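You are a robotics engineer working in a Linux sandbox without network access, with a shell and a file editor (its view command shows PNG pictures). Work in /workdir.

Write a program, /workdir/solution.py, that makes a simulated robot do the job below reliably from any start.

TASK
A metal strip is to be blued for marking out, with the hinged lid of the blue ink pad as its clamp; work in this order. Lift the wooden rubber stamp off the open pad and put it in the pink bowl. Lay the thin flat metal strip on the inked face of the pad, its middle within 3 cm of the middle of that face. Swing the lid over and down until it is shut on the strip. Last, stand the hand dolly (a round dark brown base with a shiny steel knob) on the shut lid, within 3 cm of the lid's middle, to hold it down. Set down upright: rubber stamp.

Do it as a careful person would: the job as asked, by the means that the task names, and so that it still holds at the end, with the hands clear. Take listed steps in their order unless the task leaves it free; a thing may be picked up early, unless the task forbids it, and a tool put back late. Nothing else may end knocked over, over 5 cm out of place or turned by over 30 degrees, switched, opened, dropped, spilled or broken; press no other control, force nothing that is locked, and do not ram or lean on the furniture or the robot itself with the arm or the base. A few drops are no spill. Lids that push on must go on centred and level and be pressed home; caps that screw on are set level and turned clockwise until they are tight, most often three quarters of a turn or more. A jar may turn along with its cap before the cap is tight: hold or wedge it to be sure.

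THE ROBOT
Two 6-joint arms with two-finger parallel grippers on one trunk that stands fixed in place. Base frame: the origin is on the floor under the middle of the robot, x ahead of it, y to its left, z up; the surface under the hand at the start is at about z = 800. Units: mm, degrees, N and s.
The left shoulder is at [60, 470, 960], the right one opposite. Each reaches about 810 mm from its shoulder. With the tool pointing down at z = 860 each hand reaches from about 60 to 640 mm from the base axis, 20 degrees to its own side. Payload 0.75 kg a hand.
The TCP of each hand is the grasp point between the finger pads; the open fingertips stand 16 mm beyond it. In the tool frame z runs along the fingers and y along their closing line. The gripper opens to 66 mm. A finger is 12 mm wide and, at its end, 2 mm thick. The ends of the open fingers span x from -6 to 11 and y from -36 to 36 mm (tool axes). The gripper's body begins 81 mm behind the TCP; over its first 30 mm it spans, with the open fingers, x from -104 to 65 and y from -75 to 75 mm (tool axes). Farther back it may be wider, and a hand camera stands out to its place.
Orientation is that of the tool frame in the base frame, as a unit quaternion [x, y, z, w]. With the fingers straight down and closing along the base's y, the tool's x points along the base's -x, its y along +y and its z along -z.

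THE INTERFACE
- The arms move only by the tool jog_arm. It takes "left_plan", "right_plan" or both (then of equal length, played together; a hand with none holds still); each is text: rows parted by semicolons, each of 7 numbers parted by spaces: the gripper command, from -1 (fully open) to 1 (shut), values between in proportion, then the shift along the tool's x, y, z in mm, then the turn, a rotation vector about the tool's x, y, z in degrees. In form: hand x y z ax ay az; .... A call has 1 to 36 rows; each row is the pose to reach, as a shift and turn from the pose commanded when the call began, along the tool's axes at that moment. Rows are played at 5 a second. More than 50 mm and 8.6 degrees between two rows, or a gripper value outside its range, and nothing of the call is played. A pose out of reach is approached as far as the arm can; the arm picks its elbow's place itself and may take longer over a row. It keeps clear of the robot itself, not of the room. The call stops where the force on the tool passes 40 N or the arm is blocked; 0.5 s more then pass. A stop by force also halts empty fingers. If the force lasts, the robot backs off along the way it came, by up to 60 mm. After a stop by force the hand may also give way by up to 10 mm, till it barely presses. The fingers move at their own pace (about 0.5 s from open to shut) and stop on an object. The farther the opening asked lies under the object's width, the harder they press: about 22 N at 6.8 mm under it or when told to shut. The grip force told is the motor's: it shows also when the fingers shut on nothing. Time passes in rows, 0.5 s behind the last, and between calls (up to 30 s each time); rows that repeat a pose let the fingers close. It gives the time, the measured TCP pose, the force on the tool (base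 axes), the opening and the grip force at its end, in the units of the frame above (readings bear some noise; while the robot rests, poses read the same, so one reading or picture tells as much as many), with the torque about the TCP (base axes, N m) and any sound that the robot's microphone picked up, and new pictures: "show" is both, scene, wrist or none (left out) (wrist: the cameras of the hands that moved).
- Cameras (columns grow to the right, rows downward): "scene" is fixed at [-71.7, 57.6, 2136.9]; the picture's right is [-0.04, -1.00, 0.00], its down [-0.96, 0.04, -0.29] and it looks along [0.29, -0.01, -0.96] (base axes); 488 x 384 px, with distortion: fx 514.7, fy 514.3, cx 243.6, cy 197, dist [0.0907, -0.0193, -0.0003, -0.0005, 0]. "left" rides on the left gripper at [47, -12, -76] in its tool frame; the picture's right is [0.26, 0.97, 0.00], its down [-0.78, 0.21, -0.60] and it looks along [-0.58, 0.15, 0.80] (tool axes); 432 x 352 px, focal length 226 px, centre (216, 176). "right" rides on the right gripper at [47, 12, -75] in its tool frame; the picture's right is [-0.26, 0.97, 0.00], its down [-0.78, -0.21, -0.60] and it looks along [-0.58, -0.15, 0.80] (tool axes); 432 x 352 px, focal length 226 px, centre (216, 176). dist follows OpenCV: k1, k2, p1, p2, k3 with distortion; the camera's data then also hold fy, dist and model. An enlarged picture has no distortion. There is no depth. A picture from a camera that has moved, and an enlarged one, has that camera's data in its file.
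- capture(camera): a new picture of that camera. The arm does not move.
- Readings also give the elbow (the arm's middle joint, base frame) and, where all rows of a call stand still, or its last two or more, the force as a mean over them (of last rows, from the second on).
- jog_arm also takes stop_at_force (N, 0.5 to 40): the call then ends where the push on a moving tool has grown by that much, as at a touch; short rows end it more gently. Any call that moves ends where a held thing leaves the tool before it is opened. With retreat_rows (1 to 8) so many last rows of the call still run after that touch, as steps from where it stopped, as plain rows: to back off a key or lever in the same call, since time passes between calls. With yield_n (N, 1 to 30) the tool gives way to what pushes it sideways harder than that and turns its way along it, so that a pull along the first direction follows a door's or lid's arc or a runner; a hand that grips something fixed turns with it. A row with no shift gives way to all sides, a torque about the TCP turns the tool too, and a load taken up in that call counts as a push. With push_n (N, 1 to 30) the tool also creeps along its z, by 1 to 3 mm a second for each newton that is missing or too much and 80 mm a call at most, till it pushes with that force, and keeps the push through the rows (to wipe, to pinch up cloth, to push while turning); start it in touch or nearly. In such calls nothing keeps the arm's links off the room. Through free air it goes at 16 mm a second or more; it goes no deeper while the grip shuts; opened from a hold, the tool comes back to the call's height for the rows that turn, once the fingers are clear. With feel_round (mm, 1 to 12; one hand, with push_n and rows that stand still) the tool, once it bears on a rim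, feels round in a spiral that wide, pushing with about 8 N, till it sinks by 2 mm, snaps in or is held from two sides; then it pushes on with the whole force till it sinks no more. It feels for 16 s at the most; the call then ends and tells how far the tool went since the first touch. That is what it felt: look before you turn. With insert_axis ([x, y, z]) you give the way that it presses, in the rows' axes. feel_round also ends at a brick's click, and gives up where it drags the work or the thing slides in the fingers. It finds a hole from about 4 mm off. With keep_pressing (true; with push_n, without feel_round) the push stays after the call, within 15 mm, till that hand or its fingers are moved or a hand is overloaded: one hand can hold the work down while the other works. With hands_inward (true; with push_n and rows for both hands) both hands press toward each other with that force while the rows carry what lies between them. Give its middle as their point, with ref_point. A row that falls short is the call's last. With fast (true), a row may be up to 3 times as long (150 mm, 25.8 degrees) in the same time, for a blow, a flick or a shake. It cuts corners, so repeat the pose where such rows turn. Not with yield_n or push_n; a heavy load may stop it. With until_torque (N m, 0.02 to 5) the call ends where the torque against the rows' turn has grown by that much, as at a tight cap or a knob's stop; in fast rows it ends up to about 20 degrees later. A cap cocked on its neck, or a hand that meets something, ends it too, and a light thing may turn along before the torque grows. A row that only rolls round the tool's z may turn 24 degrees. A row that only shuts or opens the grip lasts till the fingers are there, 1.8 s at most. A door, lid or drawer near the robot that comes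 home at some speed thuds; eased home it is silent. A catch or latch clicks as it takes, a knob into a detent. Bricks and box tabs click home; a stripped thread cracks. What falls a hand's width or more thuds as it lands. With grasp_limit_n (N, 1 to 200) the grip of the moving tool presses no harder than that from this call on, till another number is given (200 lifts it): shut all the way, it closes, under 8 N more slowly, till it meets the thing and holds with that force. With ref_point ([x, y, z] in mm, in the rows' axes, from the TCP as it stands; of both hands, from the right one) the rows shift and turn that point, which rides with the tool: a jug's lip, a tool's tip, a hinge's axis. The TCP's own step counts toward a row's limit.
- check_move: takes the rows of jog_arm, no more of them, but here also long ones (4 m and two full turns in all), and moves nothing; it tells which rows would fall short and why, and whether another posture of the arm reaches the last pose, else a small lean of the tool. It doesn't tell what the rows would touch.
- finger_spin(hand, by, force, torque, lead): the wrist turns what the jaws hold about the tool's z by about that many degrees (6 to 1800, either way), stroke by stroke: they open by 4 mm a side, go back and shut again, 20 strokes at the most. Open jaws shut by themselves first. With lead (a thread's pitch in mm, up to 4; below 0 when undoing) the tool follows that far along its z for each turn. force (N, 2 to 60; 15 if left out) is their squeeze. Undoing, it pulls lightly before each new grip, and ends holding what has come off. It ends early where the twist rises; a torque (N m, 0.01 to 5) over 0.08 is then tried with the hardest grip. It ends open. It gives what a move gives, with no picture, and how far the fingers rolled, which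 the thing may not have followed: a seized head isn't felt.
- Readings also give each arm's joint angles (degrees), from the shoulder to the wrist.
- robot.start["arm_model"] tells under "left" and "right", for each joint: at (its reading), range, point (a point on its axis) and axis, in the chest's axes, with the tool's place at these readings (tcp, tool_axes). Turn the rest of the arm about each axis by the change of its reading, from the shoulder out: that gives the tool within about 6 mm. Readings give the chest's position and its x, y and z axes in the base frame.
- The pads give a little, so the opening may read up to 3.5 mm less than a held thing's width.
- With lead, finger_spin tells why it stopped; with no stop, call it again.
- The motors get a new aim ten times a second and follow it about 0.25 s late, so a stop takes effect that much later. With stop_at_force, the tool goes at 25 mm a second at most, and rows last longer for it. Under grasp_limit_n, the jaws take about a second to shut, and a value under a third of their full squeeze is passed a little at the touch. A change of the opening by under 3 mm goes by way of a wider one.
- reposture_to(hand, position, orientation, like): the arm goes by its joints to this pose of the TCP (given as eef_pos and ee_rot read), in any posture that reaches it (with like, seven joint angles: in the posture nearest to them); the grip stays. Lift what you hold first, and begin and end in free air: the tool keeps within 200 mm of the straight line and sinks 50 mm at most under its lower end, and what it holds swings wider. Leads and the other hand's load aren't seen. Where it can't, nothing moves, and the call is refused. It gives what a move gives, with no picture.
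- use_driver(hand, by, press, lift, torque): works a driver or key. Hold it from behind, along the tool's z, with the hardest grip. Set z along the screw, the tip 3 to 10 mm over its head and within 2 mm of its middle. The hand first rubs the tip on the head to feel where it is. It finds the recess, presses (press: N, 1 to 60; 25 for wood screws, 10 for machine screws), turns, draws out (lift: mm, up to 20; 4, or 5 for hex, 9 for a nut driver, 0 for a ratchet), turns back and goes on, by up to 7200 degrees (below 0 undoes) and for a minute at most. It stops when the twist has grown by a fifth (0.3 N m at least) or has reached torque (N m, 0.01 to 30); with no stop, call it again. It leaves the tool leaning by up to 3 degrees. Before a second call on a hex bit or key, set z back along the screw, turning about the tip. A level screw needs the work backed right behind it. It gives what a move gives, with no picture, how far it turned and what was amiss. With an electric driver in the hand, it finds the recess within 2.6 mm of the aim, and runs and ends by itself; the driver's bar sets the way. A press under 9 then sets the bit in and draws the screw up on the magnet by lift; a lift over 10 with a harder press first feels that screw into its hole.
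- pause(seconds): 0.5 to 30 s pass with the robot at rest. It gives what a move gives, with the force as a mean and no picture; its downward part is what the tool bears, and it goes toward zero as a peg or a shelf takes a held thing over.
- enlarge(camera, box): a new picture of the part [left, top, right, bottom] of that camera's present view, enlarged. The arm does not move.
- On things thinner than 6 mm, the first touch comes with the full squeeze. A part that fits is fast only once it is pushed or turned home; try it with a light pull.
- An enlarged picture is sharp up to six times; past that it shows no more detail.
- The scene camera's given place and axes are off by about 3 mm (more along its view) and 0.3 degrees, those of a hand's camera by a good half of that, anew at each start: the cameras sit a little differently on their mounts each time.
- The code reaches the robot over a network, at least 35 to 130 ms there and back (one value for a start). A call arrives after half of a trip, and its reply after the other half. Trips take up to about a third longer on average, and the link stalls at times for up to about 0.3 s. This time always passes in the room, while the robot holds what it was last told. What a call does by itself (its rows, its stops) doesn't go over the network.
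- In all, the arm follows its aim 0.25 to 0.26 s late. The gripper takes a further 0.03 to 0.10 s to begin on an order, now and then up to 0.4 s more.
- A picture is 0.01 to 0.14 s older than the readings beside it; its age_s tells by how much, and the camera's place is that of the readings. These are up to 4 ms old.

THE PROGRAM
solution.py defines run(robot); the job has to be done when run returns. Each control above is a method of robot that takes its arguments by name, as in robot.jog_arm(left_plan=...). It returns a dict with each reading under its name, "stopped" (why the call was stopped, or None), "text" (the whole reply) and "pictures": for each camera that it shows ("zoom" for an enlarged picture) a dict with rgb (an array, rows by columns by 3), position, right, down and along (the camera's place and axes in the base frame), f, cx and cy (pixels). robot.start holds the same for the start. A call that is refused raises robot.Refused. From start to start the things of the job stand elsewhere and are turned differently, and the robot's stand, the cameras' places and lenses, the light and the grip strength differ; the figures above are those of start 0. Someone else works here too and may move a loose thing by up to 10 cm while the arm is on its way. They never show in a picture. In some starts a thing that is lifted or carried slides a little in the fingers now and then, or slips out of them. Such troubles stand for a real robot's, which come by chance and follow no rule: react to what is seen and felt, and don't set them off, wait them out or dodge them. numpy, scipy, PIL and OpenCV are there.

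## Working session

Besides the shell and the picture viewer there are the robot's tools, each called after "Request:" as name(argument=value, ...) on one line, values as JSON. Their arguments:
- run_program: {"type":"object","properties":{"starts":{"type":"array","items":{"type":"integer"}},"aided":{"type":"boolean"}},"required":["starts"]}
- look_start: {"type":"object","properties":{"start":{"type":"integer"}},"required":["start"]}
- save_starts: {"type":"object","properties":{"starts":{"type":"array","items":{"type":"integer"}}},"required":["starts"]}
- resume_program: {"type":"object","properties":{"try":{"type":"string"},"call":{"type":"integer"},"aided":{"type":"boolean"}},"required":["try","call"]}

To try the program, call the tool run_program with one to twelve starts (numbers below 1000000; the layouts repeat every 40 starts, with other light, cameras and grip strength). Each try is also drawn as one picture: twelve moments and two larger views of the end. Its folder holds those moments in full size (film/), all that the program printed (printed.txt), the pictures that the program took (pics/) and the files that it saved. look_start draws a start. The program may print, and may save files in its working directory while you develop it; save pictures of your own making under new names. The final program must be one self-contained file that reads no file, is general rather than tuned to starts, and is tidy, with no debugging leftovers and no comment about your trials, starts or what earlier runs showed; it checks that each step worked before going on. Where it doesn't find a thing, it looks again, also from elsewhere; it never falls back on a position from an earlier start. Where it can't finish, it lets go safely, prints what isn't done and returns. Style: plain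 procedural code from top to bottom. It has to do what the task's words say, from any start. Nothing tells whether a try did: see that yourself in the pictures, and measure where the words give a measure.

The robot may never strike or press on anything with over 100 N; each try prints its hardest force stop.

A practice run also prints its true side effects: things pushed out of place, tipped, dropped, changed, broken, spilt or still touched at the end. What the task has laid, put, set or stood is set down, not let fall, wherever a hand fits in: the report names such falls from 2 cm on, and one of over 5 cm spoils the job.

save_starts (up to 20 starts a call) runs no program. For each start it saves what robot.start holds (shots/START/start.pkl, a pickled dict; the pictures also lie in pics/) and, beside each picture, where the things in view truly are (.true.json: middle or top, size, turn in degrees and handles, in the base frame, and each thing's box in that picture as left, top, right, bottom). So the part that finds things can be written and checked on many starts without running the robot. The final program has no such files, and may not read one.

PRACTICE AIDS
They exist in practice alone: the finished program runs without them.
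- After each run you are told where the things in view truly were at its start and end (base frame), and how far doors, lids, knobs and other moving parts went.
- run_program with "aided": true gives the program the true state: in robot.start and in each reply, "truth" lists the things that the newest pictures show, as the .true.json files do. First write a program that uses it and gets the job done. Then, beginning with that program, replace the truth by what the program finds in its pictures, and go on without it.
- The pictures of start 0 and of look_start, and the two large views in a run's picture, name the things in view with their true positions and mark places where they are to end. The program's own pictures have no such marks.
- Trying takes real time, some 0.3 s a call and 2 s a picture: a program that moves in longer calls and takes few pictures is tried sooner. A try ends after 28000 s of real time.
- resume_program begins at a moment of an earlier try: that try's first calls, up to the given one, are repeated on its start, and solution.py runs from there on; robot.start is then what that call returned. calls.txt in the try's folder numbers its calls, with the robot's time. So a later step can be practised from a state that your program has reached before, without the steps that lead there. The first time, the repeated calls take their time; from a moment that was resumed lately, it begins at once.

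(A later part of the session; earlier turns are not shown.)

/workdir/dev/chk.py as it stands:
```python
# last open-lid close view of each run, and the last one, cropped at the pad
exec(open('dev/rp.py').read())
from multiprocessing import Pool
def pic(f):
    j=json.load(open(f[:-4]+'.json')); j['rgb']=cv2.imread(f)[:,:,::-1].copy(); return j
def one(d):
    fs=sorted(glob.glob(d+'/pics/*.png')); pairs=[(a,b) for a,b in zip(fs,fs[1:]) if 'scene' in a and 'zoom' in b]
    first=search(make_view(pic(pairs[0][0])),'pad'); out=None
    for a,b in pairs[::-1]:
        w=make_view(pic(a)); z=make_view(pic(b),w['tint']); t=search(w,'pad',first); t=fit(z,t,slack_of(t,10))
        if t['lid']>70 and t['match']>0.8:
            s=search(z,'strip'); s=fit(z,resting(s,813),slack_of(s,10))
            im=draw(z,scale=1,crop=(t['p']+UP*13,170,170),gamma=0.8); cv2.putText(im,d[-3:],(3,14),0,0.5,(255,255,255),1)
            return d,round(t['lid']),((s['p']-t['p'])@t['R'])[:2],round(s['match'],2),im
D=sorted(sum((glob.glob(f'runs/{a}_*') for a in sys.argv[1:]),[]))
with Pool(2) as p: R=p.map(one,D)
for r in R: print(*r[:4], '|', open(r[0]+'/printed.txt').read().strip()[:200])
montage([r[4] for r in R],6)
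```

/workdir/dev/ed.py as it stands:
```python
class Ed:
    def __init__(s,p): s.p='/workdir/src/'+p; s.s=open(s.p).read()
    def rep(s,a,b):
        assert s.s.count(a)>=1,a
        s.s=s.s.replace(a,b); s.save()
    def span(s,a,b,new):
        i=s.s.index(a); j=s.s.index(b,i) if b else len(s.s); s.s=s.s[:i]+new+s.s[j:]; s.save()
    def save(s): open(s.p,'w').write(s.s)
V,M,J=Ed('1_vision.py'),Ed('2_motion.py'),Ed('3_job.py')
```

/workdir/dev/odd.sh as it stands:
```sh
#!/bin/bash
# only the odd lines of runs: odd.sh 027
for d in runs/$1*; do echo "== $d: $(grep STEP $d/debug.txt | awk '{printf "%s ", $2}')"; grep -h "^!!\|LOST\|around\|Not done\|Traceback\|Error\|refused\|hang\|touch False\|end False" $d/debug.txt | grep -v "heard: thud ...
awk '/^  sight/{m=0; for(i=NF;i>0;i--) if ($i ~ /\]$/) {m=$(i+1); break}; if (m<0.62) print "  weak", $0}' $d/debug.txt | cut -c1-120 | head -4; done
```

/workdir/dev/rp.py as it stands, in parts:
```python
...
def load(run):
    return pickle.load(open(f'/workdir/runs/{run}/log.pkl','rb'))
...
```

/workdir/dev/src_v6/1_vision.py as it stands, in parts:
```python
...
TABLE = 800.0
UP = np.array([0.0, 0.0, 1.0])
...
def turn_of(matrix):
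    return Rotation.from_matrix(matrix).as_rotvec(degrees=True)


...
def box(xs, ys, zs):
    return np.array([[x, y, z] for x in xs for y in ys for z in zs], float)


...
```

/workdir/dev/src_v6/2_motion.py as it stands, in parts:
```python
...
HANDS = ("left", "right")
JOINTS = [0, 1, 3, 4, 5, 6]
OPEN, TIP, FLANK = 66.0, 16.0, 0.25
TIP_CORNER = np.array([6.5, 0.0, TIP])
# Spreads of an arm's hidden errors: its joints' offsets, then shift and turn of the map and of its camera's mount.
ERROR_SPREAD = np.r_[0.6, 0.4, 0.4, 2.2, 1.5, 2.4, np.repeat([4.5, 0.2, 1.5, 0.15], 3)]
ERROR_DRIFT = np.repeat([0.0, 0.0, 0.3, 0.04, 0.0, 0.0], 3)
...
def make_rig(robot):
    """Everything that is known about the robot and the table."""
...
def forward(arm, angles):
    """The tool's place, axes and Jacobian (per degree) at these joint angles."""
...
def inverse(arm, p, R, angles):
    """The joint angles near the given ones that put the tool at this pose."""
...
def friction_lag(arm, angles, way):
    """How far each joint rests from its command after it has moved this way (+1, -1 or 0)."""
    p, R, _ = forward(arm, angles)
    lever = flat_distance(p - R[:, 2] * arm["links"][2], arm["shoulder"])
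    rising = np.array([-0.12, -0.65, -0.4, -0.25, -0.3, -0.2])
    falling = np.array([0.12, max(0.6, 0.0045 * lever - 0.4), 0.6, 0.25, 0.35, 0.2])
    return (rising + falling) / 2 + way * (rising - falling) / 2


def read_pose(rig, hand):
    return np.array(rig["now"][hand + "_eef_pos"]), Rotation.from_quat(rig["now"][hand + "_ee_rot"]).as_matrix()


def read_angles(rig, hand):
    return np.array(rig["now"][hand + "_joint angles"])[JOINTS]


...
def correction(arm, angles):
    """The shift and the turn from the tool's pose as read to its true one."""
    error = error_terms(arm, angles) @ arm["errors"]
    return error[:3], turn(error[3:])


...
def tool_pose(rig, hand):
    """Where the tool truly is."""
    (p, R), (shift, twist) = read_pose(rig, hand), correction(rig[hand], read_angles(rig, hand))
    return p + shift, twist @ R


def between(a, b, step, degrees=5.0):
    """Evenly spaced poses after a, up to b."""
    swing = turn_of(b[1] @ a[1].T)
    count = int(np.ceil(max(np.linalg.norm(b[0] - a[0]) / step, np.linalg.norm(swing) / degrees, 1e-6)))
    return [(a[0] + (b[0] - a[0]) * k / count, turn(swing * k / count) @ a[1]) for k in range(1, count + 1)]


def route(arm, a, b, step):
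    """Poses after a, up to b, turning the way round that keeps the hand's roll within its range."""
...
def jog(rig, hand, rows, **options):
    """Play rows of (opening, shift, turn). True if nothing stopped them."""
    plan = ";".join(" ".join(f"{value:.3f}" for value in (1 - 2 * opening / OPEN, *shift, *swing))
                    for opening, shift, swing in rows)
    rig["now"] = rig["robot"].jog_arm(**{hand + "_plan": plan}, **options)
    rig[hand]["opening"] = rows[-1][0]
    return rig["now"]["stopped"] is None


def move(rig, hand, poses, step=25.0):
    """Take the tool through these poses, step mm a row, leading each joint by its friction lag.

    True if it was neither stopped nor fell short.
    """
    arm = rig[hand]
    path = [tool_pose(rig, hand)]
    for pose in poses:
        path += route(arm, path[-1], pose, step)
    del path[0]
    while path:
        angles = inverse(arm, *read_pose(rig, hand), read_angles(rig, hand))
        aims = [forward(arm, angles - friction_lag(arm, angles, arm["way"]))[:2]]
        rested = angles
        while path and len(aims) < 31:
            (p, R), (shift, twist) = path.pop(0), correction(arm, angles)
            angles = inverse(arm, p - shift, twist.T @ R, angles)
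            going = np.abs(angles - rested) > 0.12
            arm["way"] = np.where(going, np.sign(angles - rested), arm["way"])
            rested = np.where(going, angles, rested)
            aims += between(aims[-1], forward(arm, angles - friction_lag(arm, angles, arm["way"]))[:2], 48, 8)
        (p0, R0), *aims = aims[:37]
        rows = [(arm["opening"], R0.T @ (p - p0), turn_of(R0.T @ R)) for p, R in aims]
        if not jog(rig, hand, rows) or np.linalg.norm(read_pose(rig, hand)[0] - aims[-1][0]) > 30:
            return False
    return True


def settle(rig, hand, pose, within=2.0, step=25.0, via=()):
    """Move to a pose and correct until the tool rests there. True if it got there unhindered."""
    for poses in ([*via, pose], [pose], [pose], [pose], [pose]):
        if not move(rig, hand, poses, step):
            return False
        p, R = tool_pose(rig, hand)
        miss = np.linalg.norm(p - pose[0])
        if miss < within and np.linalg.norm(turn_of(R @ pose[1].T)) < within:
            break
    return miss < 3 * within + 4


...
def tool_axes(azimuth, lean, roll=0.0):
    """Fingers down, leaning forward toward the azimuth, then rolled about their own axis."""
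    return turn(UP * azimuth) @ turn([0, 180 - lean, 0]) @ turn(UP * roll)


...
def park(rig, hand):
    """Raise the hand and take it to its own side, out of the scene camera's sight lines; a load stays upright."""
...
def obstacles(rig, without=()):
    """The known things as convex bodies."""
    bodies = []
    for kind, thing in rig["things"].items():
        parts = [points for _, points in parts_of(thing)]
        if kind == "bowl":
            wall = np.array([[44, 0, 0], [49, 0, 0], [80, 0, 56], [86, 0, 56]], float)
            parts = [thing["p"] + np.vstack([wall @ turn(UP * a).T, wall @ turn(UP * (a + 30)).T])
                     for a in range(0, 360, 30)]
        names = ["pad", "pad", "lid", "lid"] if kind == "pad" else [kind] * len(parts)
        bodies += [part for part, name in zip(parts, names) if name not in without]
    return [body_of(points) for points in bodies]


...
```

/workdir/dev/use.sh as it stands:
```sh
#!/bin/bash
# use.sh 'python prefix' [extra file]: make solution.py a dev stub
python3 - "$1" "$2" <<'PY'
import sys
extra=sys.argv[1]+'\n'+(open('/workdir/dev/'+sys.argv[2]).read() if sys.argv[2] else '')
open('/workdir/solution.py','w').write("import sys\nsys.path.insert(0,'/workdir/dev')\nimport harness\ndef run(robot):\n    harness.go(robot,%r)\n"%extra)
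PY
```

View /workdir/runs/048_start257/film.png

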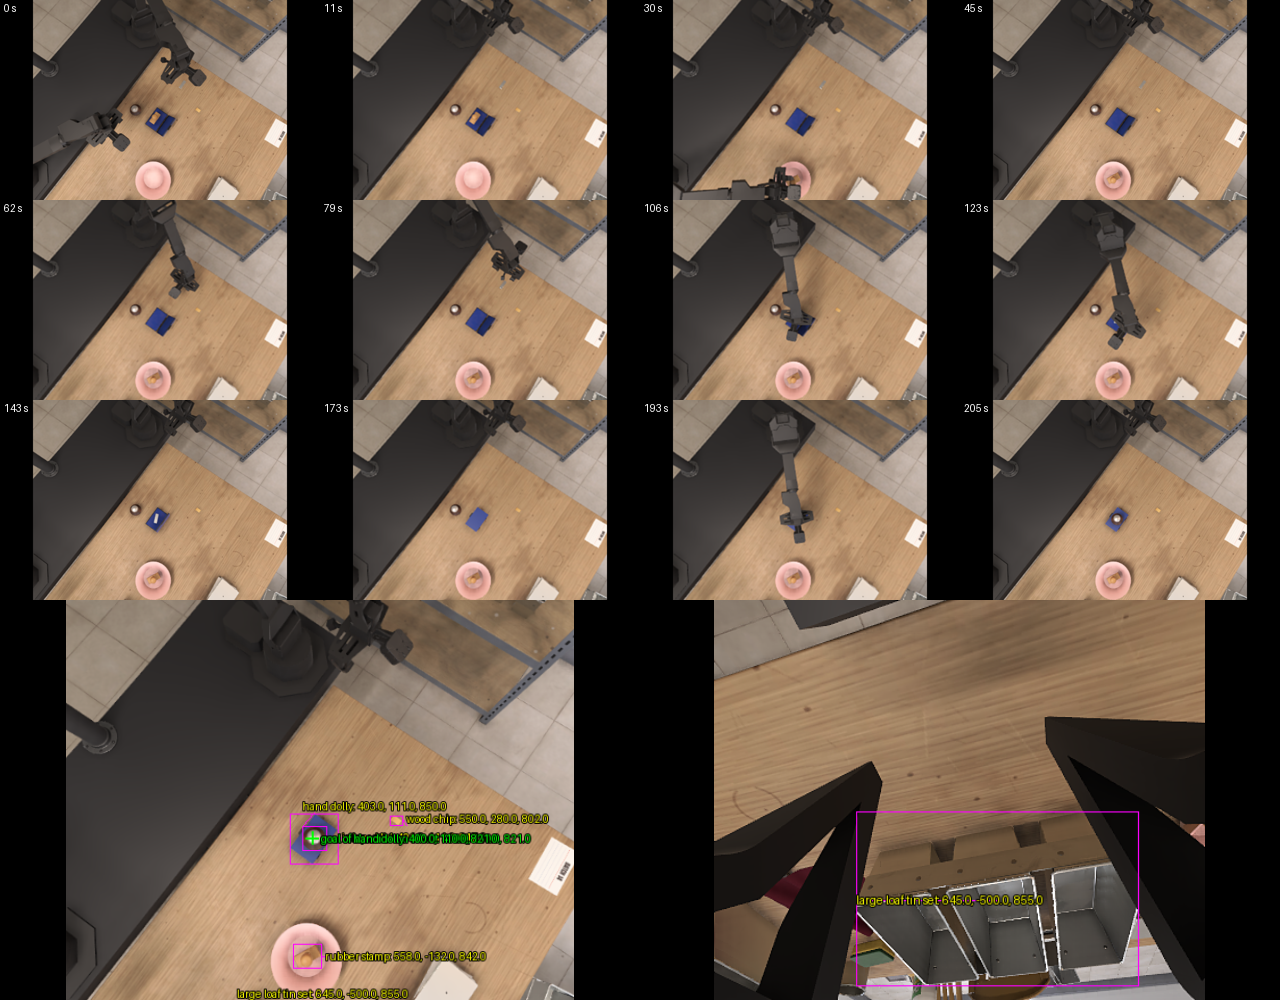

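```bash
cd /workdir && python dev/chk.py 049; ls runs/049_start264; grep -v "jog_arm$\|capture$\|enlarge$" runs/049_start264/calls.txt | head; grep -v "jog_arm$\|capture$\|enlarge$" runs/049_start267/calls.txt | head;  grep -v "jog_arm$\|capture$\|enlarge$" runs/049_start274/calls.txt | head
```

```text
runs/049_start264 86 [ 0.7 -3.3] 1.0 | 
runs/049_start265 86 [-5.4 -1.5] 1.0 | 
runs/049_start266 89 [-2.3 -0.9] 1.0 | 
runs/049_start267 77 [-2.8 -2.7] 1.0 | 
runs/049_start268 121 [-1.3 -3.5] 1.0 | 
runs/049_start269 89 [-3.2 -3.4] 1.0 | 
runs/049_start270 88 [-3.5 -1.4] 1.0 | 
runs/049_start271 90 [ 0.5 -0.4] 1.0 | 
runs/049_start272 89 [ 2.2 -1. ] 1.0 | 
runs/049_start273 90 [2.8 0.1] 1.0 | 
runs/049_start274 90 [-4.2 -2.4] 1.0 | 
runs/049_start275 85 [-1.9 -0.5] 1.0 | 
calls.txt
film
film.png
pics
printed.txt
solution.py
```

View /workdir/runs/049_start264/film.png

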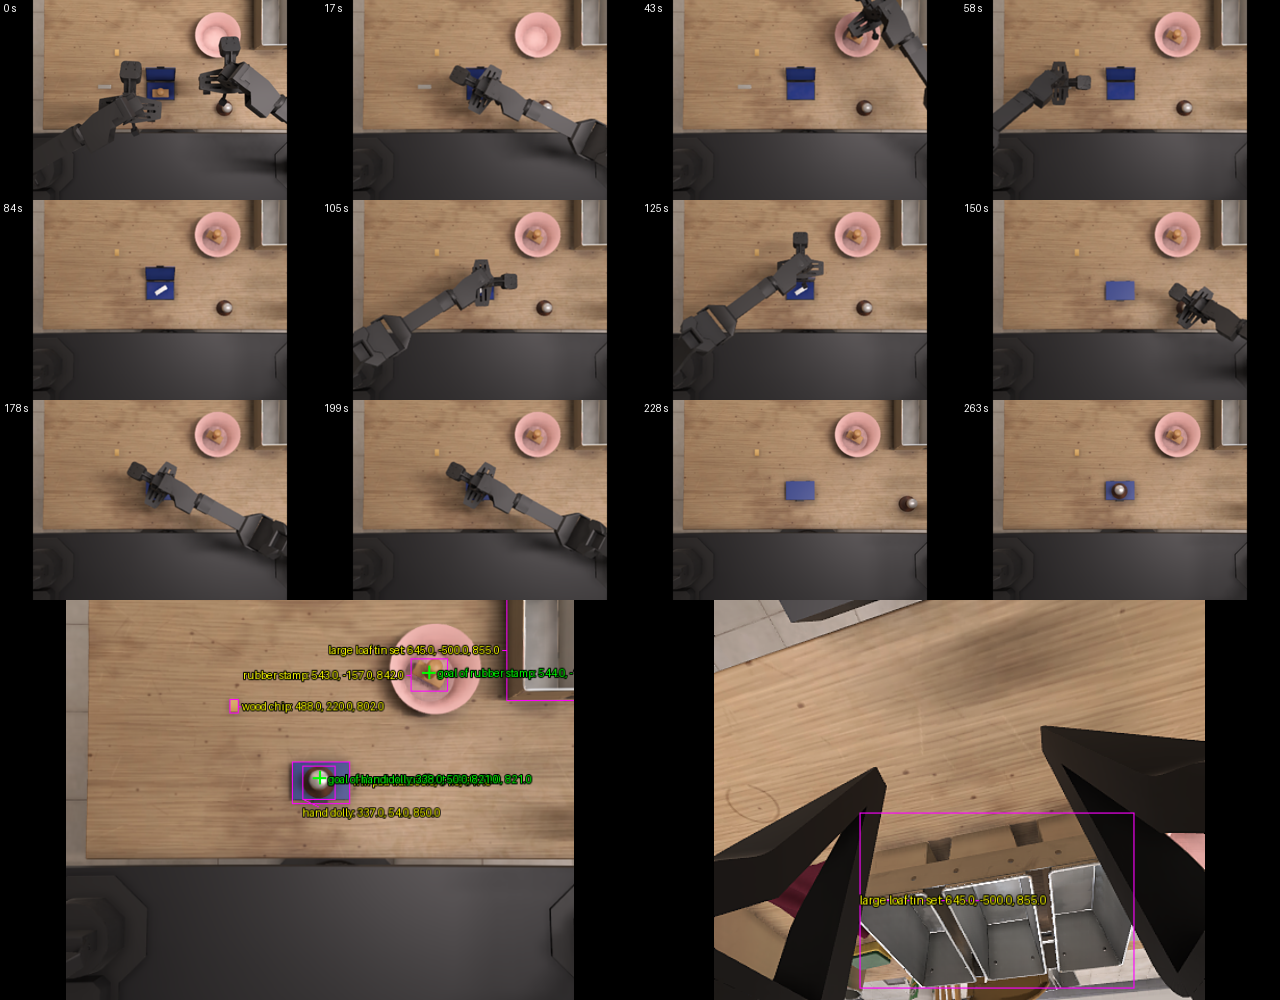

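```bash
cd /workdir && dev/use.sh "" ""
```

```text
(no output)
```

Request:
run_program(starts=[264,267,274], aided=true)

```text
start 264: the program ran to its end; ended at 196 s after 146 calls; force stops 1, the hardest at 40 N; side effects: none; picture: runs/050_start264/film.png
truly, at the start (base frame, mm): rubber stamp middle [328.0, 50.0, 851.0], turned -90.0 degrees; pink bowl top [542.0, -162.0, 804.0], turned -36.0 degrees; aluminium offcut middle [355.0, 267.0, 801.0], turned -90.0 degrees; ink pad middle [338.0, 50.0, 806.0], turned -90.0 degrees; ink pad lid middle [399.0, 50.0, 841.0], turned to 120.6 degrees (shut 0.0, open 170.0); hand dolly middle [272.0, -195.0, 831.0], turned -111.0 degrees; pink bowl middle [542.0, -162.0, 828.0], turned -36.0 degrees; wood chip middle [488.0, 220.0, 802.0], turned -90.0 degrees
truly, at the end (base frame, mm): rubber stamp middle [544.0, -161.0, 842.0], turned -120.0 degrees; pink bowl top [544.0, -161.0, 804.0], turned -36.0 degrees; ink pad middle [340.0, 51.0, 806.0], turned -90.0 degrees; ink pad lid middle [339.0, 51.0, 817.0], turned to 0.6 degrees (shut 0.0, open 170.0); hand dolly middle [339.0, 54.0, 850.0], turned -101.0 degrees; wood chip middle [488.0, 220.0, 802.0], turned -90.0 degrees; large loaf tin set middle [645.0, -500.0, 855.0], turned -90.0 degrees
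truly, parts that move: ink pad lid turns from 0 (shut) to 170 (open) degrees: 120.6 at the start, 0.3 to 121.8 on the way, 0.6 at the end

start 267: the program ran to its end; ended at 312 s after 213 calls; force stops 0; side effects: none; picture: runs/050_start267/film.png
truly, at the start (base frame, mm): rubber stamp middle [277.0, 0.0, 851.0], turned -90.0 degrees; pink bowl top [474.0, -180.0, 804.0], turned 45.0 degrees; aluminium offcut middle [209.0, 268.0, 801.0], turned -90.0 degrees; ink pad middle [287.0, 0.0, 806.0], turned -90.0 degrees; ink pad lid middle [348.0, 0.0, 841.0], turned to 120.6 degrees (shut 0.0, open 170.0); hand dolly middle [220.0, -221.0, 831.0], turned -27.0 degrees; wood chip middle [437.0, 170.0, 802.0], turned -90.0 degrees; pink bowl middle [474.0, -180.0, 828.0], turned 45.0 degrees
truly, at the end (base frame, mm): rubber stamp middle [477.0, -180.0, 842.0], turned -119.0 degrees; pink bowl top [475.0, -179.0, 804.0], turned 45.0 degrees; ink pad middle [288.0, 0.0, 806.0], turned -90.0 degrees; ink pad lid middle [287.0, 0.0, 817.0], turned to 0.6 degrees (shut 0.0, open 170.0); hand dolly middle [289.0, 3.0, 850.0], turned -19.0 degrees; wood chip middle [437.0, 170.0, 802.0], turned -90.0 degrees; pink bowl middle [475.0, -179.0, 828.0], turned 45.0 degrees
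truly, parts that move: ink pad lid turns from 0 (shut) to 170 (open) degrees: 120.6 at the start, 0.2 to 121.7 on the way, 0.6 at the end

start 274: the program ran to its end; ended at 184 s after 146 calls; force stops 0; side effects: none; picture: runs/050_start274/film.png
truly, at the start (base frame, mm): rubber stamp middle [493.0, -50.0, 851.0], turned -90.0 degrees; pink bowl top [670.0, -187.0, 804.0], turned 6.0 degrees; aluminium offcut middle [568.0, 21.0, 801.0], turned -90.0 degrees; ink pad middle [503.0, -50.0, 806.0], turned -90.0 degrees; ink pad lid middle [564.0, -50.0, 841.0], turned to 120.6 degrees (shut 0.0, open 170.0); hand dolly middle [312.0, -236.0, 831.0], turned -142.0 degrees; pink bowl middle [670.0, -187.0, 828.0], turned 6.0 degrees
truly, at the end (base frame, mm): rubber stamp middle [671.0, -185.0, 842.0], turned -112.0 degrees; pink bowl top [670.0, -187.0, 804.0], turned 6.0 degrees; aluminium offcut middle [496.0, -55.0, 814.0], turned -69.0 degrees; ink pad middle [499.0, -53.0, 806.0], turned -89.0 degrees; ink pad lid middle [498.0, -53.0, 817.0], turned to 0.6 degrees (shut 0.0, open 170.0); hand dolly middle [494.0, -55.0, 850.0], turned -144.0 degrees
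truly, parts that move: ink pad lid turns from 0 (shut) to 170 (open) degrees: 120.6 at the start, 0.4 to 122.1 on the way, 0.6 at the end
```

```bash
cd /workdir && cp dev/final_v3.py solution.py; dev/odd.sh 050; sed -n '/STEP dolly/,$p' runs/050_start264/debug.txt | cut -c1-170 | head -60
```

```text
== runs/050_start264: stamp strip lid lid dolly 
!! stopped 118 stopped in row 4 (right hand): the force on the tool passed its limit at 40 N (the readings are from after the stop); the commanded pos
== runs/050_start267: stamp strip strip strip strip strip strip strip lid lid dolly 
!! 37 left hand out of reach, approached as far as the arm can: row 6 (row 6: the arm would meet the robot's body; short by 10.0 mm and 0.0 degrees)
!! 50 left hand out of reach, approached as far as the arm can: row 6 (row 6: the arm would meet the robot's body; short by 10.0 mm and 0.0 degrees)
!! 63 left hand out of reach, approached as far as the arm can: row 6 (row 6: the arm would meet the robot's body; short by 10.0 mm and 0.0 degrees)
!! 76 left hand out of reach, approached as far as the arm can: row 5 (row 5: the arm would meet the robot's body; short by 5.0 mm and 0.0 degrees)
!! 89 left hand out of reach, approached as far as the arm can: row 6 (row 6: the arm would meet the robot's body; short by 10.0 mm and 0.0 degrees)
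!! 102 left hand out of reach, approached as far as the arm can: row 6 (row 6: the arm would meet the robot's body; short by 5.0 mm and 0.0 degrees)
== runs/050_start274: stamp strip lid lid dolly 
  around strip [226.5   1.2 800. ] 0.3
  around strip [298.  413.9 800. ] 0.38
  around strip [ 262.5 -423.7  800. ] 0.55
  around strip [550.7  30.6 800. ] 0.2
  around strip [616.7 409.5 800. ] 0.44
  around strip [ 537.1 -411.5  800. ] 0.4
  around strip [563.2  25.  800. ] 0.99
STEP dolly 1 clock 142.2
pick dolly right 8.7 z [  8.4  11.1 -99. ] 36.0 62.0 [333.6  47.7 819. ]
  locate right 432 [-0.4  0.4  0.8] [-8.7 -3.3  0.7] [0.6 0.5 1. ]
  locate right 394 [-0.   0.3  0.1] [-8.7 -3.1  0.8] [0.6 0.5 1. ]
  sight dolly [ 0.4  0.4 -0.6] [ 0. -0.  0.] 0.94
  locate right 182 [-0.2  0.2  0.1] [-8.3 -3.1  1. ] [0.5 0.4 0.8]
  sight dolly [-0.1 -0.4 -1.3] [ 0. -0. -0.] 0.82
  miss [ 0.7 -0.9 -2.9]
  width 34.2 32.5
  locate right 181 [-0.1  0.3 -0.1] [-8.6 -2.8  0.9] [0.5 0.4 0.8]
  hold [ 2.5 -0.7  3. ] [ 0.3 -1.4  1.2] 0.88 34.2
  locate right 220 [ 0.4 -0.5  0.2] [-8.2 -3.4  1.6] [0.6 0.6 1.3]
  hold [ 3.  -0.7  2.1] [ 0.3 -0.2  0.4] 0.87 34.2
  sight pad [-0.9  0.2 -1.2] [ 0.   0.  -1.1] 0.83 0.0 2.64
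!! stopped 118 stopped in row 4 (right hand): the force on the tool passed its limit at 40 N (the readings are from after the stop); the commanded pose is now the measure
  touch True [-0.4  0.3 22. ] tilt 0.4
  scene pad [333.4  47.7 800. ] 0.0 0.0 0.96
  scene bowl [ 536.2 -161.8  800. ] 0.0 0.0 1.0
  scene stamp [ 536.9 -162.2  804. ] 150.6 0.0 0.77
  locate right 227 [0.9 1.4 0.1] [-8.3  1.7  0.9] [ 0.7 -0.   1.3]
  hold [ 3.  -2.5  1.9] [ 0.2 -0.2  1.5] 0.88 34.2
  locate right 231 [-0.  -0.4  0.1] [-8.  -3.5  1.7] [0.5 0.7 1.4]
  hold [ 3.  -0.8  2. ] [-0.1  0.1 -0.7] 0.87 34.2
  sight pad [-0.8  0.1 -0.7] [ 0.   0.  -0.6] 0.83 0.0 2.29
!! 133 heard: thud
  touch True [0.2 3.5 0.3] tilt 1.1
  scene pad [333.7  48.  800. ] 0.5 0.0 0.98
  scene bowl [ 536.3 -161.8  800. ] 0.0 0.0 1.0
  scene stamp [ 536.9 -162.2  804. ] 150.6 0.0 0.77
  scene dolly [333.1  52.2 819. ] 0.0 0.0 1.0
```

```bash
cd /workdir && python - <<'E'
exec(open('dev/rp.py').read())
log=load('050_start264')
for i in list(range(113,124))+list(range(128,137)):
    n,k,o=log[i]
    if n=='jog_arm':
        rows=k['right_plan'].split(';') if 'right_plan' in k else []
        print(i,len(rows),rows[-1] if rows else '',np.array(o['right_eef_pos']),np.array(o['right_wrist_force']),np.array(o['right_joint angles']))
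print(log[118][2]['text'][:700]); print(log[118][1])
E
sed -n '/STEP strip 1/,/STEP lid 1/p' runs/050_start267/debug.txt | grep -v "locate\|scene [pbd]\|scene stamp" | cut -c1-170
```

```text
113 5 1.000 0.000 0.000 0.000 0.000 0.000 0.000 [ 274.6 -192.1  851.2] [ 0.  -1.7  7.3] [ 52.6   8.    0.  123.7  -0.6  40.7   1. ]
114 4 1.000 -10.116 -0.158 -33.612 0.001 -2.053 0.024 [ 274.6 -193.1  870.9] [ -1.4   0.3 -12. ] [ 52.5   5.4   0.  122.5  -0.6  44.7   0.8]
116 20 1.000 -230.920 100.208 19.130 -1.257 2.872 -9.130 [342.5  51.8 897.2] [-16.7 -31.5  -6.3] [61.7 52.3  0.  37.8 -0.5 84.3  0.9]
118 4 1.000 2.685 1.883 26.809 -0.272 -0.195 -0.021 [341.4  54.4 889.6] [-5.4 -9.6 -4.1] [62.  52.2  0.  39.4 -0.6 82.1  0.9]
119 1 1.000 0.290 0.010 2.481 0.000 -0.001 -0.000 [341.4  54.4 889.7] [ -6.1 -11.8  -2.1] [62.  52.2  0.  39.4 -0.6 82.2  0.9]
120 1 1.000 0.290 0.012 2.477 -0.002 -0.001 0.000 [341.8  55.2 889.6] [1.6 3.2 1.4] [62.  52.2  0.  39.4 -0.6 81.9  0.9]
121 1 1.000 -0.624 0.024 -5.457 0.000 0.000 0.000 [341.2  54.3 889.6] [ -8.7 -18.   -6.6] [62.  52.2  0.  39.4 -0.6 82.2  0.9]
122 19 1.000 470.338 -197.724 -205.077 6.644 -0.458 62.289 [ 276.3 -470.1 1041.3] [12.1  0.3  4.4] [ -1.7 -31.9   0.  123.1   1.8  81.8  -0.6]
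128 8 1.000 -88.091 74.401 33.398 -1.843 -0.723 -13.656 [342.8  54.9 901.1] [-17.5 -31.4  -7.4] [61.8 53.5  0.  34.8 -0.4 86.1  1.2]
130 4 1.000 5.927 1.007 30.074 -0.134 -0.098 -0.266 [341.2  55.6 876.2] [4.1 7.6 3.5] [61.9 52.4  0.  41.6 -0.1 79.4  0.6]
131 1 1.000 0.301 -0.007 2.479 0.001 -0.001 0.000 [341.   55.9 872.8] [4.6 6.4 5. ] [61.9 52.6  0.  41.9 -0.1 78.9  0.6]
132 1 1.000 0.300 -0.008 2.479 0.001 -0.001 0.000 [340.7  56.2 870.7] [4.3 6.3 5.3] [61.9 52.7  0.  42.1 -0.1 78.7  0.6]
133 1 1.000 0.297 -0.010 2.484 0.001 0.000 0.002 [340.9  56.7 868.6] [ 9.8 17.3 10.5] [62.  52.7  0.  42.4 -0.1 78.2  0.6]
134 1 1.000 0.309 -0.017 2.487 0.002 0.003 0.001 [341.1  57.1 868.4] [ 9.6 16.3 14.4] [62.  52.7  0.  42.5 -0.1 77.8  0.6]
135 1 1.000 0.319 -0.018 2.486 0.003 0.002 -0.000 [341.3  57.5 868.2] [12.7 22.8 14.8] [62.  52.6  0.  42.8 -0.1 77.5  0.6]
136 1 1.000 -0.726 0.083 -5.828 0.000 0.000 0.000 [341.3  57.6 868.3] [ 7.4 12.5  7.7] [62.  52.6  0.  42.8 -0.1 77.4  0.6]
clock: 163.1
left_eef_pos: [258.7, 475.8, 1040.4]
left_ee_rot: [-0.026, 1.0, -0.002, -0.013]
left_wrist_force: [0.7, -0.2, 1.8]
left_moment: [0.01, 0.09, -0.01]
left_width: 66.0
left_gripper_force: 0.0
left_joint angles: [-1.9, -29.5, 0.0, 121.4, 0.2, 89.6, 1.1]
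left_elbow: [-35.9, 467.0, 1249.9]
right_eef_pos: [341.4, 54.4, 889.6]
right_ee_rot: [-0.507, 0.86, 0.024, 0.05]
right_wrist_force: [-5.4, -9.6, -4.1]
right_moment: [0.41, -0.1, 0.03]
right_width: 34.2
right_gripper_force: 32.4
right_joint angles: [62.0, 52.2, 0.0, 39.4, -0.6, 82.1, 0.9]
right_elbow: [189.0, -228.0, 1097.0]
right joints allow a turn about the tool's z of: [170.0, -170.0]
chest position: [-0.1, 0.1, 960.0]
chest axes:
{'right_plan': '1.000 -5.227 1.770 -23.673 -0.292 -3.031 0.003;1.000 -4.787 1.799 -16.497 -0.305 -3.026 0.008;1.000 1.879 1.859 19.655 -0.271 -0.195 -0.009;1.000 2.685 1.883 26.809 -0.272 -0.195 -0.021'}
STEP strip 1 clock 41.5
pick strip left 0.0 z [   0.   -0. -100.] 16.0 42.0 [287.6   8.7 813. ]
  sight strip [-0.   0.4  0.3] [-0.  -0.  -0.2] 1.0
!! 37 left hand out of reach, approached as far as the arm can: row 6 (row 6: the arm would meet the robot's body; short by 10.0 mm and 0.0 degrees)
  scene strip [208.  275.5 800. ] -179.7 0.0 1.0
STEP strip 2 clock 63.1
pick strip left 7.3 z [  -0.    0. -100.] 16.0 42.0 [287.6   8.7 813. ]
  sight strip [ 0.3  0.2 -0. ] [-0. -0.  0.] 1.0
!! 50 left hand out of reach, approached as far as the arm can: row 6 (row 6: the arm would meet the robot's body; short by 10.0 mm and 0.0 degrees)
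  scene strip [208.1 275.5 800. ] -179.6 0.0 1.0
STEP strip 3 clock 84.9
pick strip left 20.0 z [   0.   -0. -100.] 16.0 42.0 [287.6   8.7 813. ]
  sight strip [-0.   0.3  0.3] [-0.  -0.  -0.2] 1.0
!! 63 left hand out of reach, approached as far as the arm can: row 6 (row 6: the arm would meet the robot's body; short by 10.0 mm and 0.0 degrees)
  scene strip [208.  275.6 800. ] -179.6 0.0 1.0
STEP strip 4 clock 106.6
pick strip left 21.7 z [  0.3 -34.2 -94. ] 16.0 42.0 [287.6   8.6 813. ]
  sight strip [-0.2  0.5  0.8] [-0.  -0.  -0.1] 1.0
!! 76 left hand out of reach, approached as far as the arm can: row 5 (row 5: the arm would meet the robot's body; short by 5.0 mm and 0.0 degrees)
  scene strip [208.1 275.5 800. ] -179.7 0.0 1.0
STEP strip 5 clock 129.2
pick strip left 27.3 z [  -0.    0. -100.] 16.0 42.0 [287.6   8.6 813. ]
  sight strip [0.3 0.2 0. ] [ 0.  -0.  -0.1] 1.0
!! 89 left hand out of reach, approached as far as the arm can: row 6 (row 6: the arm would meet the robot's body; short by 10.0 mm and 0.0 degrees)
  scene strip [208.  275.4 800. ] -179.6 0.0 1.0
STEP strip 6 clock 150.8
pick strip left 28.9 z [ -0.2  34.2 -94. ] 16.0 42.0 [287.6   8.6 813. ]
  sight strip [ 0.3 -0.3  0.2] [ 0.  -0.   0.2] 1.0
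!! 102 left hand out of reach, approached as far as the arm can: row 6 (row 6: the arm would meet the robot's body; short by 5.0 mm and 0.0 degrees)
  sight strip [ 0.  -0.2 -0.1] [ 0.   0.  -0.3] 1.0
  miss [ 0.5  0.4 -1.4]
  width 0.0 20.8
  scene strip [208.  275.4 800. ] -179.7 0.0 1.0
STEP strip 7 clock 178.9
pick strip left 33.0 z [   0.    0. -100.] 50.0 66.0 [287.6   8.7 813. ]
  sight strip [0.1 0.4 0.1] [0. 0. 0.] 1.0
  sight strip [ 0.  -0.4 -0.2] [0.  0.  0.2] 1.0
  miss [ 0.2  1.  -0.1]
  width 48.8 26.1
  hold [ 1.6  0.  17. ] [-0.2  0.2 -0. ] 0.95 48.8
  hold [ 2.7 -0.5 15.5] [ 1.4 -3.9  1.3] 0.94 48.8
  sight pad [ 0.4 -0.2 -1.4] [-0.  -0.  -0.2] 0.97 119.76 121.21
  touch True [ 0.  -1.7  1.7] tilt 0.8
  scene strip [285.4   5.2 813. ] -24.1 0.0 1.0
STEP lid 1 clock 217.1
```

```bash
cd /workdir && cat > dev/x_body.py <<'E'
def run(robot):
    rig=make_rig(robot); hand='left'; park(rig,'left'); park(rig,'right')
    p0,R0=read_pose(rig,hand)
    def ok(p,R,show=False):
        rows=[(p+UP*200+[60,0,0],R),(p+[60,0,0],R),(p,R)]
        plan=';'.join(' '.join(f'{v:.2f}' for v in (-1,*(R0.T@(q-p0)),*turn_of(R0.T@A))) for q,A in rows)
        o=robot.r.check_move(left_plan=plan)
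        if show: print({k:v for k,v in o.items() if k!='pictures'})
        return 'body' not in o['text'], o['text']
    ok(np.array([300,275,816.]),tool_axes(0,0),True); ok(np.array([150,275,816.]),tool_axes(0,0),True)
    for y,z,az,lean in [(275,816,0,0),(275,816,90,0),(275,816,-90,0),(275,816,45,0),(275,816,-45,0),(275,816,-150,0),(275,816,0,20),(275,816,0,-20),(275,830,90,0),(275,850,90,0),(275,850,0,0),(275,880,0,0),(275,920,0,0),(100,816,0,0),(100,816,-90,0),(0,816,0,0),(0,816,-90,0),(0,850,-90,0),(0,900,-90,0),(400,816,0,0),(470,816,0,0),(470,900,0,0)]:
        lo,hi=60,380
        for _ in range(7):
            m=(lo+hi)/2
            if ok(np.array([m,y,z]),tool_axes(az,lean))[0]: hi=m
            else: lo=m
        print(y,z,az,lean,'min x',hi)
E
dev/use.sh "" x_body.py
python - <<'E'
exec(open('dev/rp.py').read())
import collections
T=collections.defaultdict(list)
for d in sorted(glob.glob('runs/02[678]_*')+glob.glob('runs/04[456]_*')+glob.glob('runs/050_*')):
    try: log=load(d[5:])
    except Exception: continue
    for h in HANDS:
        r=[(o[h+'_joint angles'][3],np.linalg.norm(o[h+'_wrist_force'])) for n,k,o in log if n=='jog_arm' and h+'_plan' in k and o[h+'_eef_pos'][2]>880]
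        if not r: continue
        r=np.array(r)
        for b in range(10,80,5):
            m=(r[:,0]>=b)&(r[:,0]<b+5)
            if m.any(): T[b].append((r[m,1].max(),d[-3:]))
for b in sorted(T): 
    v=sorted(T[b]); print(b,len(v),'median',round(v[len(v)//2][0]),'top',[(round(a),n) for a,n in v[-4:]])
E
```

```text
20 1 median 27 top [(27, '274')]
25 1 median 28 top [(28, '274')]
30 7 median 31 top [(31, 't99'), (36, 't87'), (37, '264'), (38, 't86')]
35 16 median 31 top [(32, 't86'), (34, 't87'), (34, '274'), (36, '264')]
40 25 median 29 top [(34, '247'), (36, 't87'), (37, 't81'), (38, '118')]
45 50 median 29 top [(35, '118'), (35, '238'), (36, 't98'), (37, 't81')]
50 62 median 30 top [(33, '242'), (34, 't88'), (34, '244'), (35, 't98')]
55 62 median 28 top [(32, '247'), (32, 't98'), (32, 't95'), (33, '218')]
60 48 median 26 top [(29, 't93'), (29, 't97'), (29, 't98'), (30, '218')]
65 46 median 25 top [(27, '247'), (28, 't87'), (28, '244'), (28, '244')]
70 45 median 22 top [(26, '118'), (26, 't81'), (26, '218'), (27, '244')]
75 41 median 21 top [(24, '247'), (24, '242'), (24, '244'), (25, 't45')]
```

Request:
run_program(starts=[267], aided=true)

```text
start 267: the program ran to its end; ended at 13 s after 158 calls; force stops 0; side effects: none; picture: runs/051_start267/film.png
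truly, at the start (base frame, mm): rubber stamp middle [277.0, 0.0, 851.0], turned -90.0 degrees; pink bowl top [474.0, -180.0, 804.0], turned 45.0 degrees; aluminium offcut middle [209.0, 268.0, 801.0], turned -90.0 degrees; ink pad middle [287.0, 0.0, 806.0], turned -90.0 degrees; ink pad lid middle [348.0, 0.0, 841.0], turned to 120.6 degrees (shut 0.0, open 170.0); hand dolly middle [220.0, -221.0, 831.0], turned -27.0 degrees; wood chip middle [437.0, 170.0, 802.0], turned -90.0 degrees; pink bowl middle [474.0, -180.0, 828.0], turned 45.0 degrees
truly, at the end (base frame, mm): rubber stamp middle [277.0, 0.0, 851.0], turned -90.0 degrees; pink bowl top [474.0, -180.0, 804.0], turned 45.0 degrees; aluminium offcut middle [209.0, 268.0, 801.0], turned -90.0 degrees; ink pad middle [287.0, 0.0, 806.0], turned -90.0 degrees; ink pad lid middle [348.0, 0.0, 841.0], turned to 120.6 degrees (shut 0.0, open 170.0); hand dolly middle [220.0, -221.0, 831.0], turned -27.0 degrees; pink bowl middle [474.0, -180.0, 828.0], turned 45.0 degrees; wood chip middle [437.0, 170.0, 802.0], turned -90.0 degrees; large loaf tin set middle [645.0, -550.0, 855.0], turned -90.0 degrees
truly, parts that move: ink pad lid turns from 0 (shut) to 170 (open) degrees: 120.6 at the start, 120.6 to 120.6 on the way, 120.6 at the end
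```

```bash
cd /workdir && cp dev/final_v3.py solution.py; cat runs/051*/debug.txt | cut -c1-700
```

```text
{'stopped': None, 'text': 'every row is in reach', 'every row is in reach': '', 'truth': [{'name': 'rubber stamp', 'centre': [277.0, 0.0, 851.0], 'size': [62.0, 30.0, 76.0], 'yaw': -90.0, 'tilt': 0, 'foot_top_z': [813.0, 889.0]}, {'name': 'pink bowl', 'top': [474.0, -180.0, 804.0], 'size': [76.0, 76.0], 'yaw': 45.0}, {'name': 'aluminium offcut', 'centre': [209.0, 268.0, 801.0], 'size': [50.0, 16.0, 3.0], 'yaw': -90.0, 'tilt': 0, 'foot_top_z': [800.0, 803.0]}, {'name': 'ink pad', 'centre': [287.0, 0.0, 806.0], 'size': [110.0, 72.0, 13.0], 'yaw': -90.0, 'tilt': 0, 'foot_top_z': [800.0, 813.0]}, {'name': 'ink pad lid', 'centre': [348.0, 0.0, 841.0], 'moves': 'turns', 'axis': [0.0, 1.0, 0.0], 'p
{'stopped': None, 'text': "left hand would fall short: row 3 (row 3: the arm would meet the robot's body; short by 41.0 mm and 0.0 degrees; no clear posture reaches the last pose from here)", 'left hand would fall short': "row 3 (row 3: the arm would meet the robot's body; short by 41.0 mm and 0.0 degrees; no clear posture reaches the last pose from here)", 'truth': [{'name': 'rubber stamp', 'centre': [277.0, 0.0, 851.0], 'size': [62.0, 30.0, 76.0], 'yaw': -90.0, 'tilt': 0, 'foot_top_z': [813.0, 889.0]}, {'name': 'pink bowl', 'top': [474.0, -180.0, 804.0], 'size': [76.0, 76.0], 'yaw': 45.0}, {'name': 'aluminium offcut', 'centre': [209.0, 268.0, 801.0], 'size': [50.0, 16.0, 3.0], 'yaw': -90.0
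275 816 0 0 min x 190.0
275 816 90 0 min x 222.5
275 816 -90 0 min x 222.5
275 816 45 0 min x 217.5
275 816 -45 0 min x 220.0
275 816 -150 0 min x 210.0
275 816 0 20 min x 197.5
275 816 0 -20 min x 187.5
275 830 90 0 min x 215.0
275 850 90 0 min x 205.0
275 850 0 0 min x 182.5
275 880 0 0 min x 62.5
275 920 0 0 min x 62.5
100 816 0 0 min x 190.0
100 816 -90 0 min x 222.5
0 816 0 0 min x 187.5
0 816 -90 0 min x 222.5
0 850 -90 0 min x 207.5
0 900 -90 0 min x 62.5
400 816 0 0 min x 192.5
470 816 0 0 min x 212.5
470 900 0 0 min x 172.5
```

```bash
cd /workdir && python - <<'E'
exec(open('dev/ed.py').read())
M.rep('''    """How far each joint rests from its command after it has moved this way (+1, -1 or 0)."""''',
'''    """How far each joint rests from its command after it has moved this way (+1 or -1; 0 for a slack joint)."""''')
M.rep('''    return (rising + falling) / 2 + way * (rising - falling) / 2
''','''    return rising * (way > 0) + falling * (way < 0)
''')
M.rep('''    rig[hand]["opening"] = rows[-1][0]
    return rig["now"]["stopped"] is None
''','''    rig[hand]["opening"] = rows[-1][0]
    if rig["now"]["stopped"]:
        rig[hand]["way"] = np.zeros(6)
    return not rig["now"]["stopped"]
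''')
M.span("def move(","def settle(",'''def aims_along(arm, angles, path):
    """The commands that take the tool along a path, leading each joint by its friction lag.

    The first is the present command; each comes with the number of its pose on the path.
    """
    aims, rested = [(0, forward(arm, angles - friction_lag(arm, angles, arm["way"]))[:2])], angles
    for number, (p, R) in enumerate(path):
        shift, twist = correction(arm, angles)
        angles = inverse(arm, p - shift, twist.T @ R, angles)
        going = np.abs(angles - rested) > 0.12
        arm["way"] = np.where(going, np.sign(angles - rested), arm["way"])
        rested = np.where(going, angles, rested)
        aim = forward(arm, angles - friction_lag(arm, angles, arm["way"]))[:2]
        aims += [(number, pose) for pose in between(aims[-1][1], aim, 48, 8)]
        if len(aims) > 30:
            break
    return aims[:37]


def move(rig, hand, poses, step=25.0):
    """Take the tool through these poses, step mm a row. True if it was neither stopped nor fell short.

    In a stretched arm the joints' friction alone can read as too great a force, so it goes on after one such stop.
    """
    arm, path, excused = rig[hand], [tool_pose(rig, hand)], False
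    for pose in poses:
        path += route(arm, path[-1], pose, step)
    del path[0]
    while path:
        (_, (p0, R0)), *aims = aims_along(arm, inverse(arm, *read_pose(rig, hand), read_angles(rig, hand)), path)
        went = jog(rig, hand, [(arm["opening"], R0.T @ (p - p0), turn_of(R0.T @ R)) for _, (p, R) in aims])
        last, (aim, _) = aims[-1]
        if went and np.linalg.norm(read_pose(rig, hand)[0] - aim) < 30:
            del path[:last + 1]
        elif went or excused or "force" not in rig["now"]["stopped"] or read_angles(rig, hand)[2] > STRETCHED:
            return False
        else:
            excused = True
            del path[:np.argmin([np.linalg.norm(p - tool_pose(rig, hand)[0]) for p, _ in path[:last + 1]])]
    return True


''')
M.rep('''OPEN, TIP, FLANK = 66.0, 16.0, 0.25
''','''OPEN, TIP, FLANK = 66.0, 16.0, 0.25
STRETCHED = 60.0
TRUNK = box((0, 168), (-600, 600), (TABLE - 50, TABLE + 50))
''')
M.rep('''    """The known things as convex bodies."""
    bodies = []
''','''    """The robot's trunk and the known things as convex bodies."""
    bodies = [TRUNK]
''')
E
sed -n 1,16p src/2_motion.py; grep -rh "stopped in row\|^!! stopped" runs/*/debug.txt | sed 's/[0-9]\+/N/g' | cut -c1-140 | sort | uniq -c | sort -rn | head
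```

```text
# ---------------------------------------------------------------- moving the arms

HANDS = ("left", "right")
JOINTS = [0, 1, 3, 4, 5, 6]
OPEN, TIP, FLANK = 66.0, 16.0, 0.25
STRETCHED = 60.0
TRUNK = box((0, 168), (-600, 600), (TABLE - 50, TABLE + 50))
TIP_CORNER = np.array([6.5, 0.0, TIP])
# Spreads of an arm's hidden errors: its joints' offsets, then shift and turn of the map and of its camera's mount.
ERROR_SPREAD = np.r_[0.6, 0.4, 0.4, 2.2, 1.5, 2.4, np.repeat([4.5, 0.2, 1.5, 0.15], 3)]
ERROR_DRIFT = np.repeat([0.0, 0.0, 0.3, 0.04, 0.0, 0.0], 3)
LOCATING_NOISE = np.repeat([0.4, 0.07], 3)


      7 !! stopped N stopped in row N (left hand): the held thing left the tool; the commanded pose is now the measured one
      7 !! stopped N stopped in row N (left hand): the force on the tool passed its limit at N N (the readings are from after the stop); the command
      4 !! stopped N stopped in row N (right hand): the held thing left the tool; the commanded pose is now the measured one
      2 !! stopped N stopped in row N (right hand): the force on the tool passed its limit at N N (the readings are from after the stop); the comman
      2 !! N stopped in row N (left hand): the force on the tool passed its limit at N N (the readings are from after the stop); the commanded pose 
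```

View /workdir/runs/049_start274/film.png

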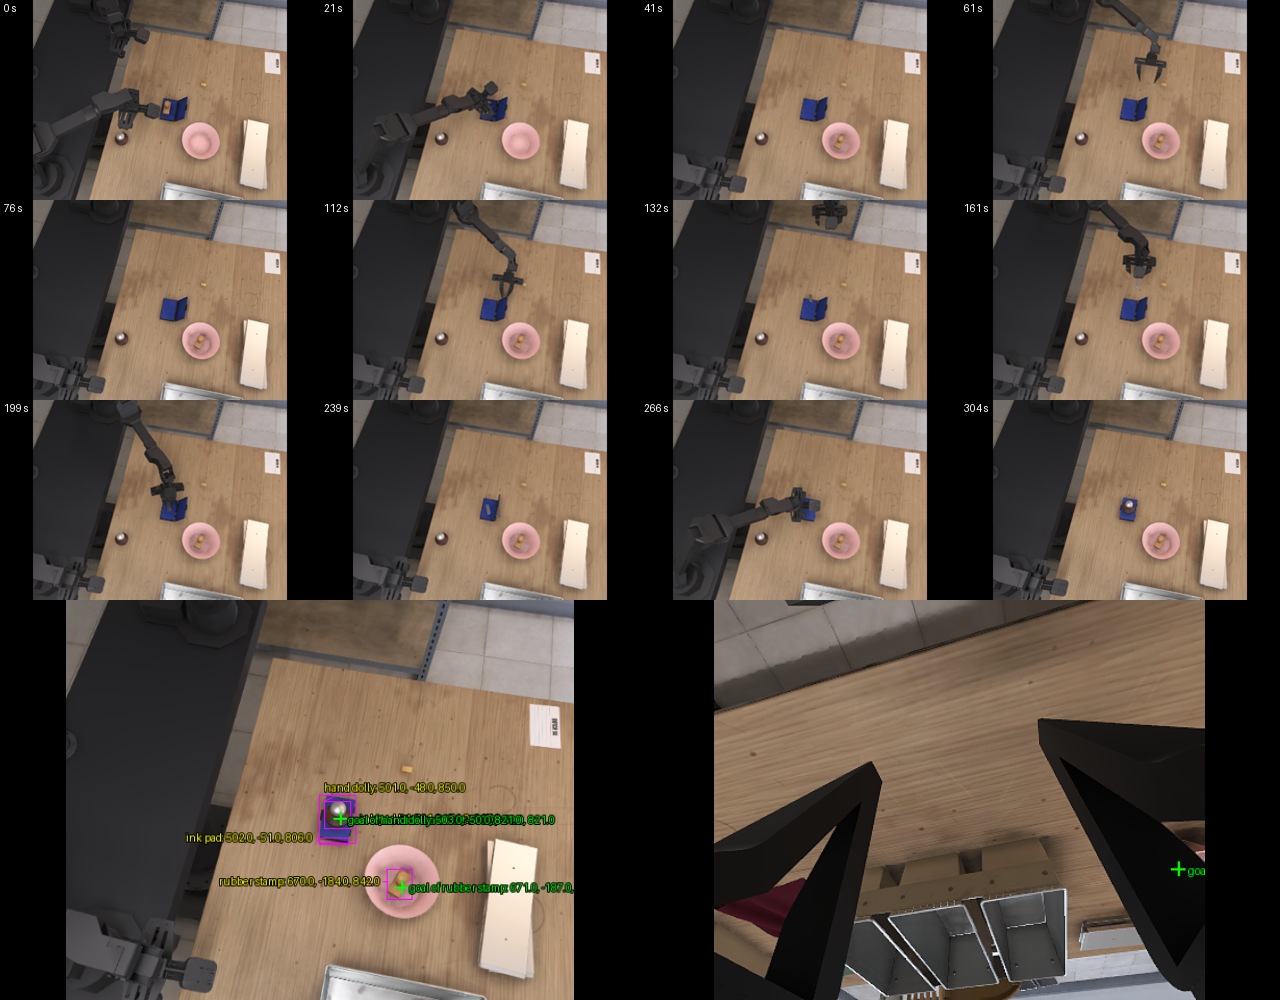

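```bash
cd /workdir && ls dev | tr '\n' ' '; cat dev/tl.py | head -30; dev/use.sh "" ""
```

```text
__pycache__ a.png an1.py an2.py audit.py audit2.py b.png build.py cal.py chk.py col.py dbg.sh ea.py ed.py el.py es.py final_v1.py final_v2.py final_v3.py fl.py g.py harness.py kf.py kin.py lays.py lb.pkl lb.py lb2.py lb3.py lib.py m.py m0.png m10.png m20.png m30.png mod.py mont.py moves.pkl odd.sh reach.py reg.py reg2.py replay.py rp.py side.py src_v1 src_v2 src_v3 src_v4 src_v5 src_v6 st.py stub.py sum.sh tab.py tb.py tf.py tl.py tp.py tpad.py tpad2.py tpad3.py tpad4.py ts.py tu.py tv.py tz.py use.sh v1.py v2.py v3.py v4.py v5.py x.py x_body.py x_dangle.py x_drop.py x_edge.py x_flip.py x_grip.py x_half.py x_lid.py x_lid2.py x_move.py x_pad.py x_scene.py exec(open('dev/rp.py').read())
import time
L=lambda R:int(round(np.degrees(np.arccos(np.clip(-R[2,2],-1,1)))))
for s in range(40):
    S=pickle.load(open(f'shots/{s}/start.pkl','rb')); T={t['name']:t.get('centre',t.get('top')) for t in json.load(open(f'shots/{s}/pics/000_scene.true.json'))['things']}
    rig=make_rig(types.SimpleNamespace(start=S)); t0=time.time(); th=rig['things']
    for k,n,z in (('pad','ink pad',800),('dolly','hand dolly',800),('bowl','pink bowl',800)):
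        if n in T: th[k]=make_thing(k,[*T[n][:2],z],lid=120.6*(k=='pad'))
    o=f'{s:2d} {th["pad"]["p"][:2]}'; show=False
    for lid in (121,130,170):
        th['pad']['lid']=lid; p=plan_lid(rig)
        o+=' | None' if not p else f" | {p['hand'][0]} c{p['cost']:3.0f} lean{L(p['R'])} across{lid-slope_of(th['pad'],p['R'][:,2]):.0f} y{p['catch'][1]:.0f}"
        show|=lid==121 and (p['cost']>25 or p['catch'][1]!=0)
    if show: print(o,f'{time.time()-t0:.1f}s')
```

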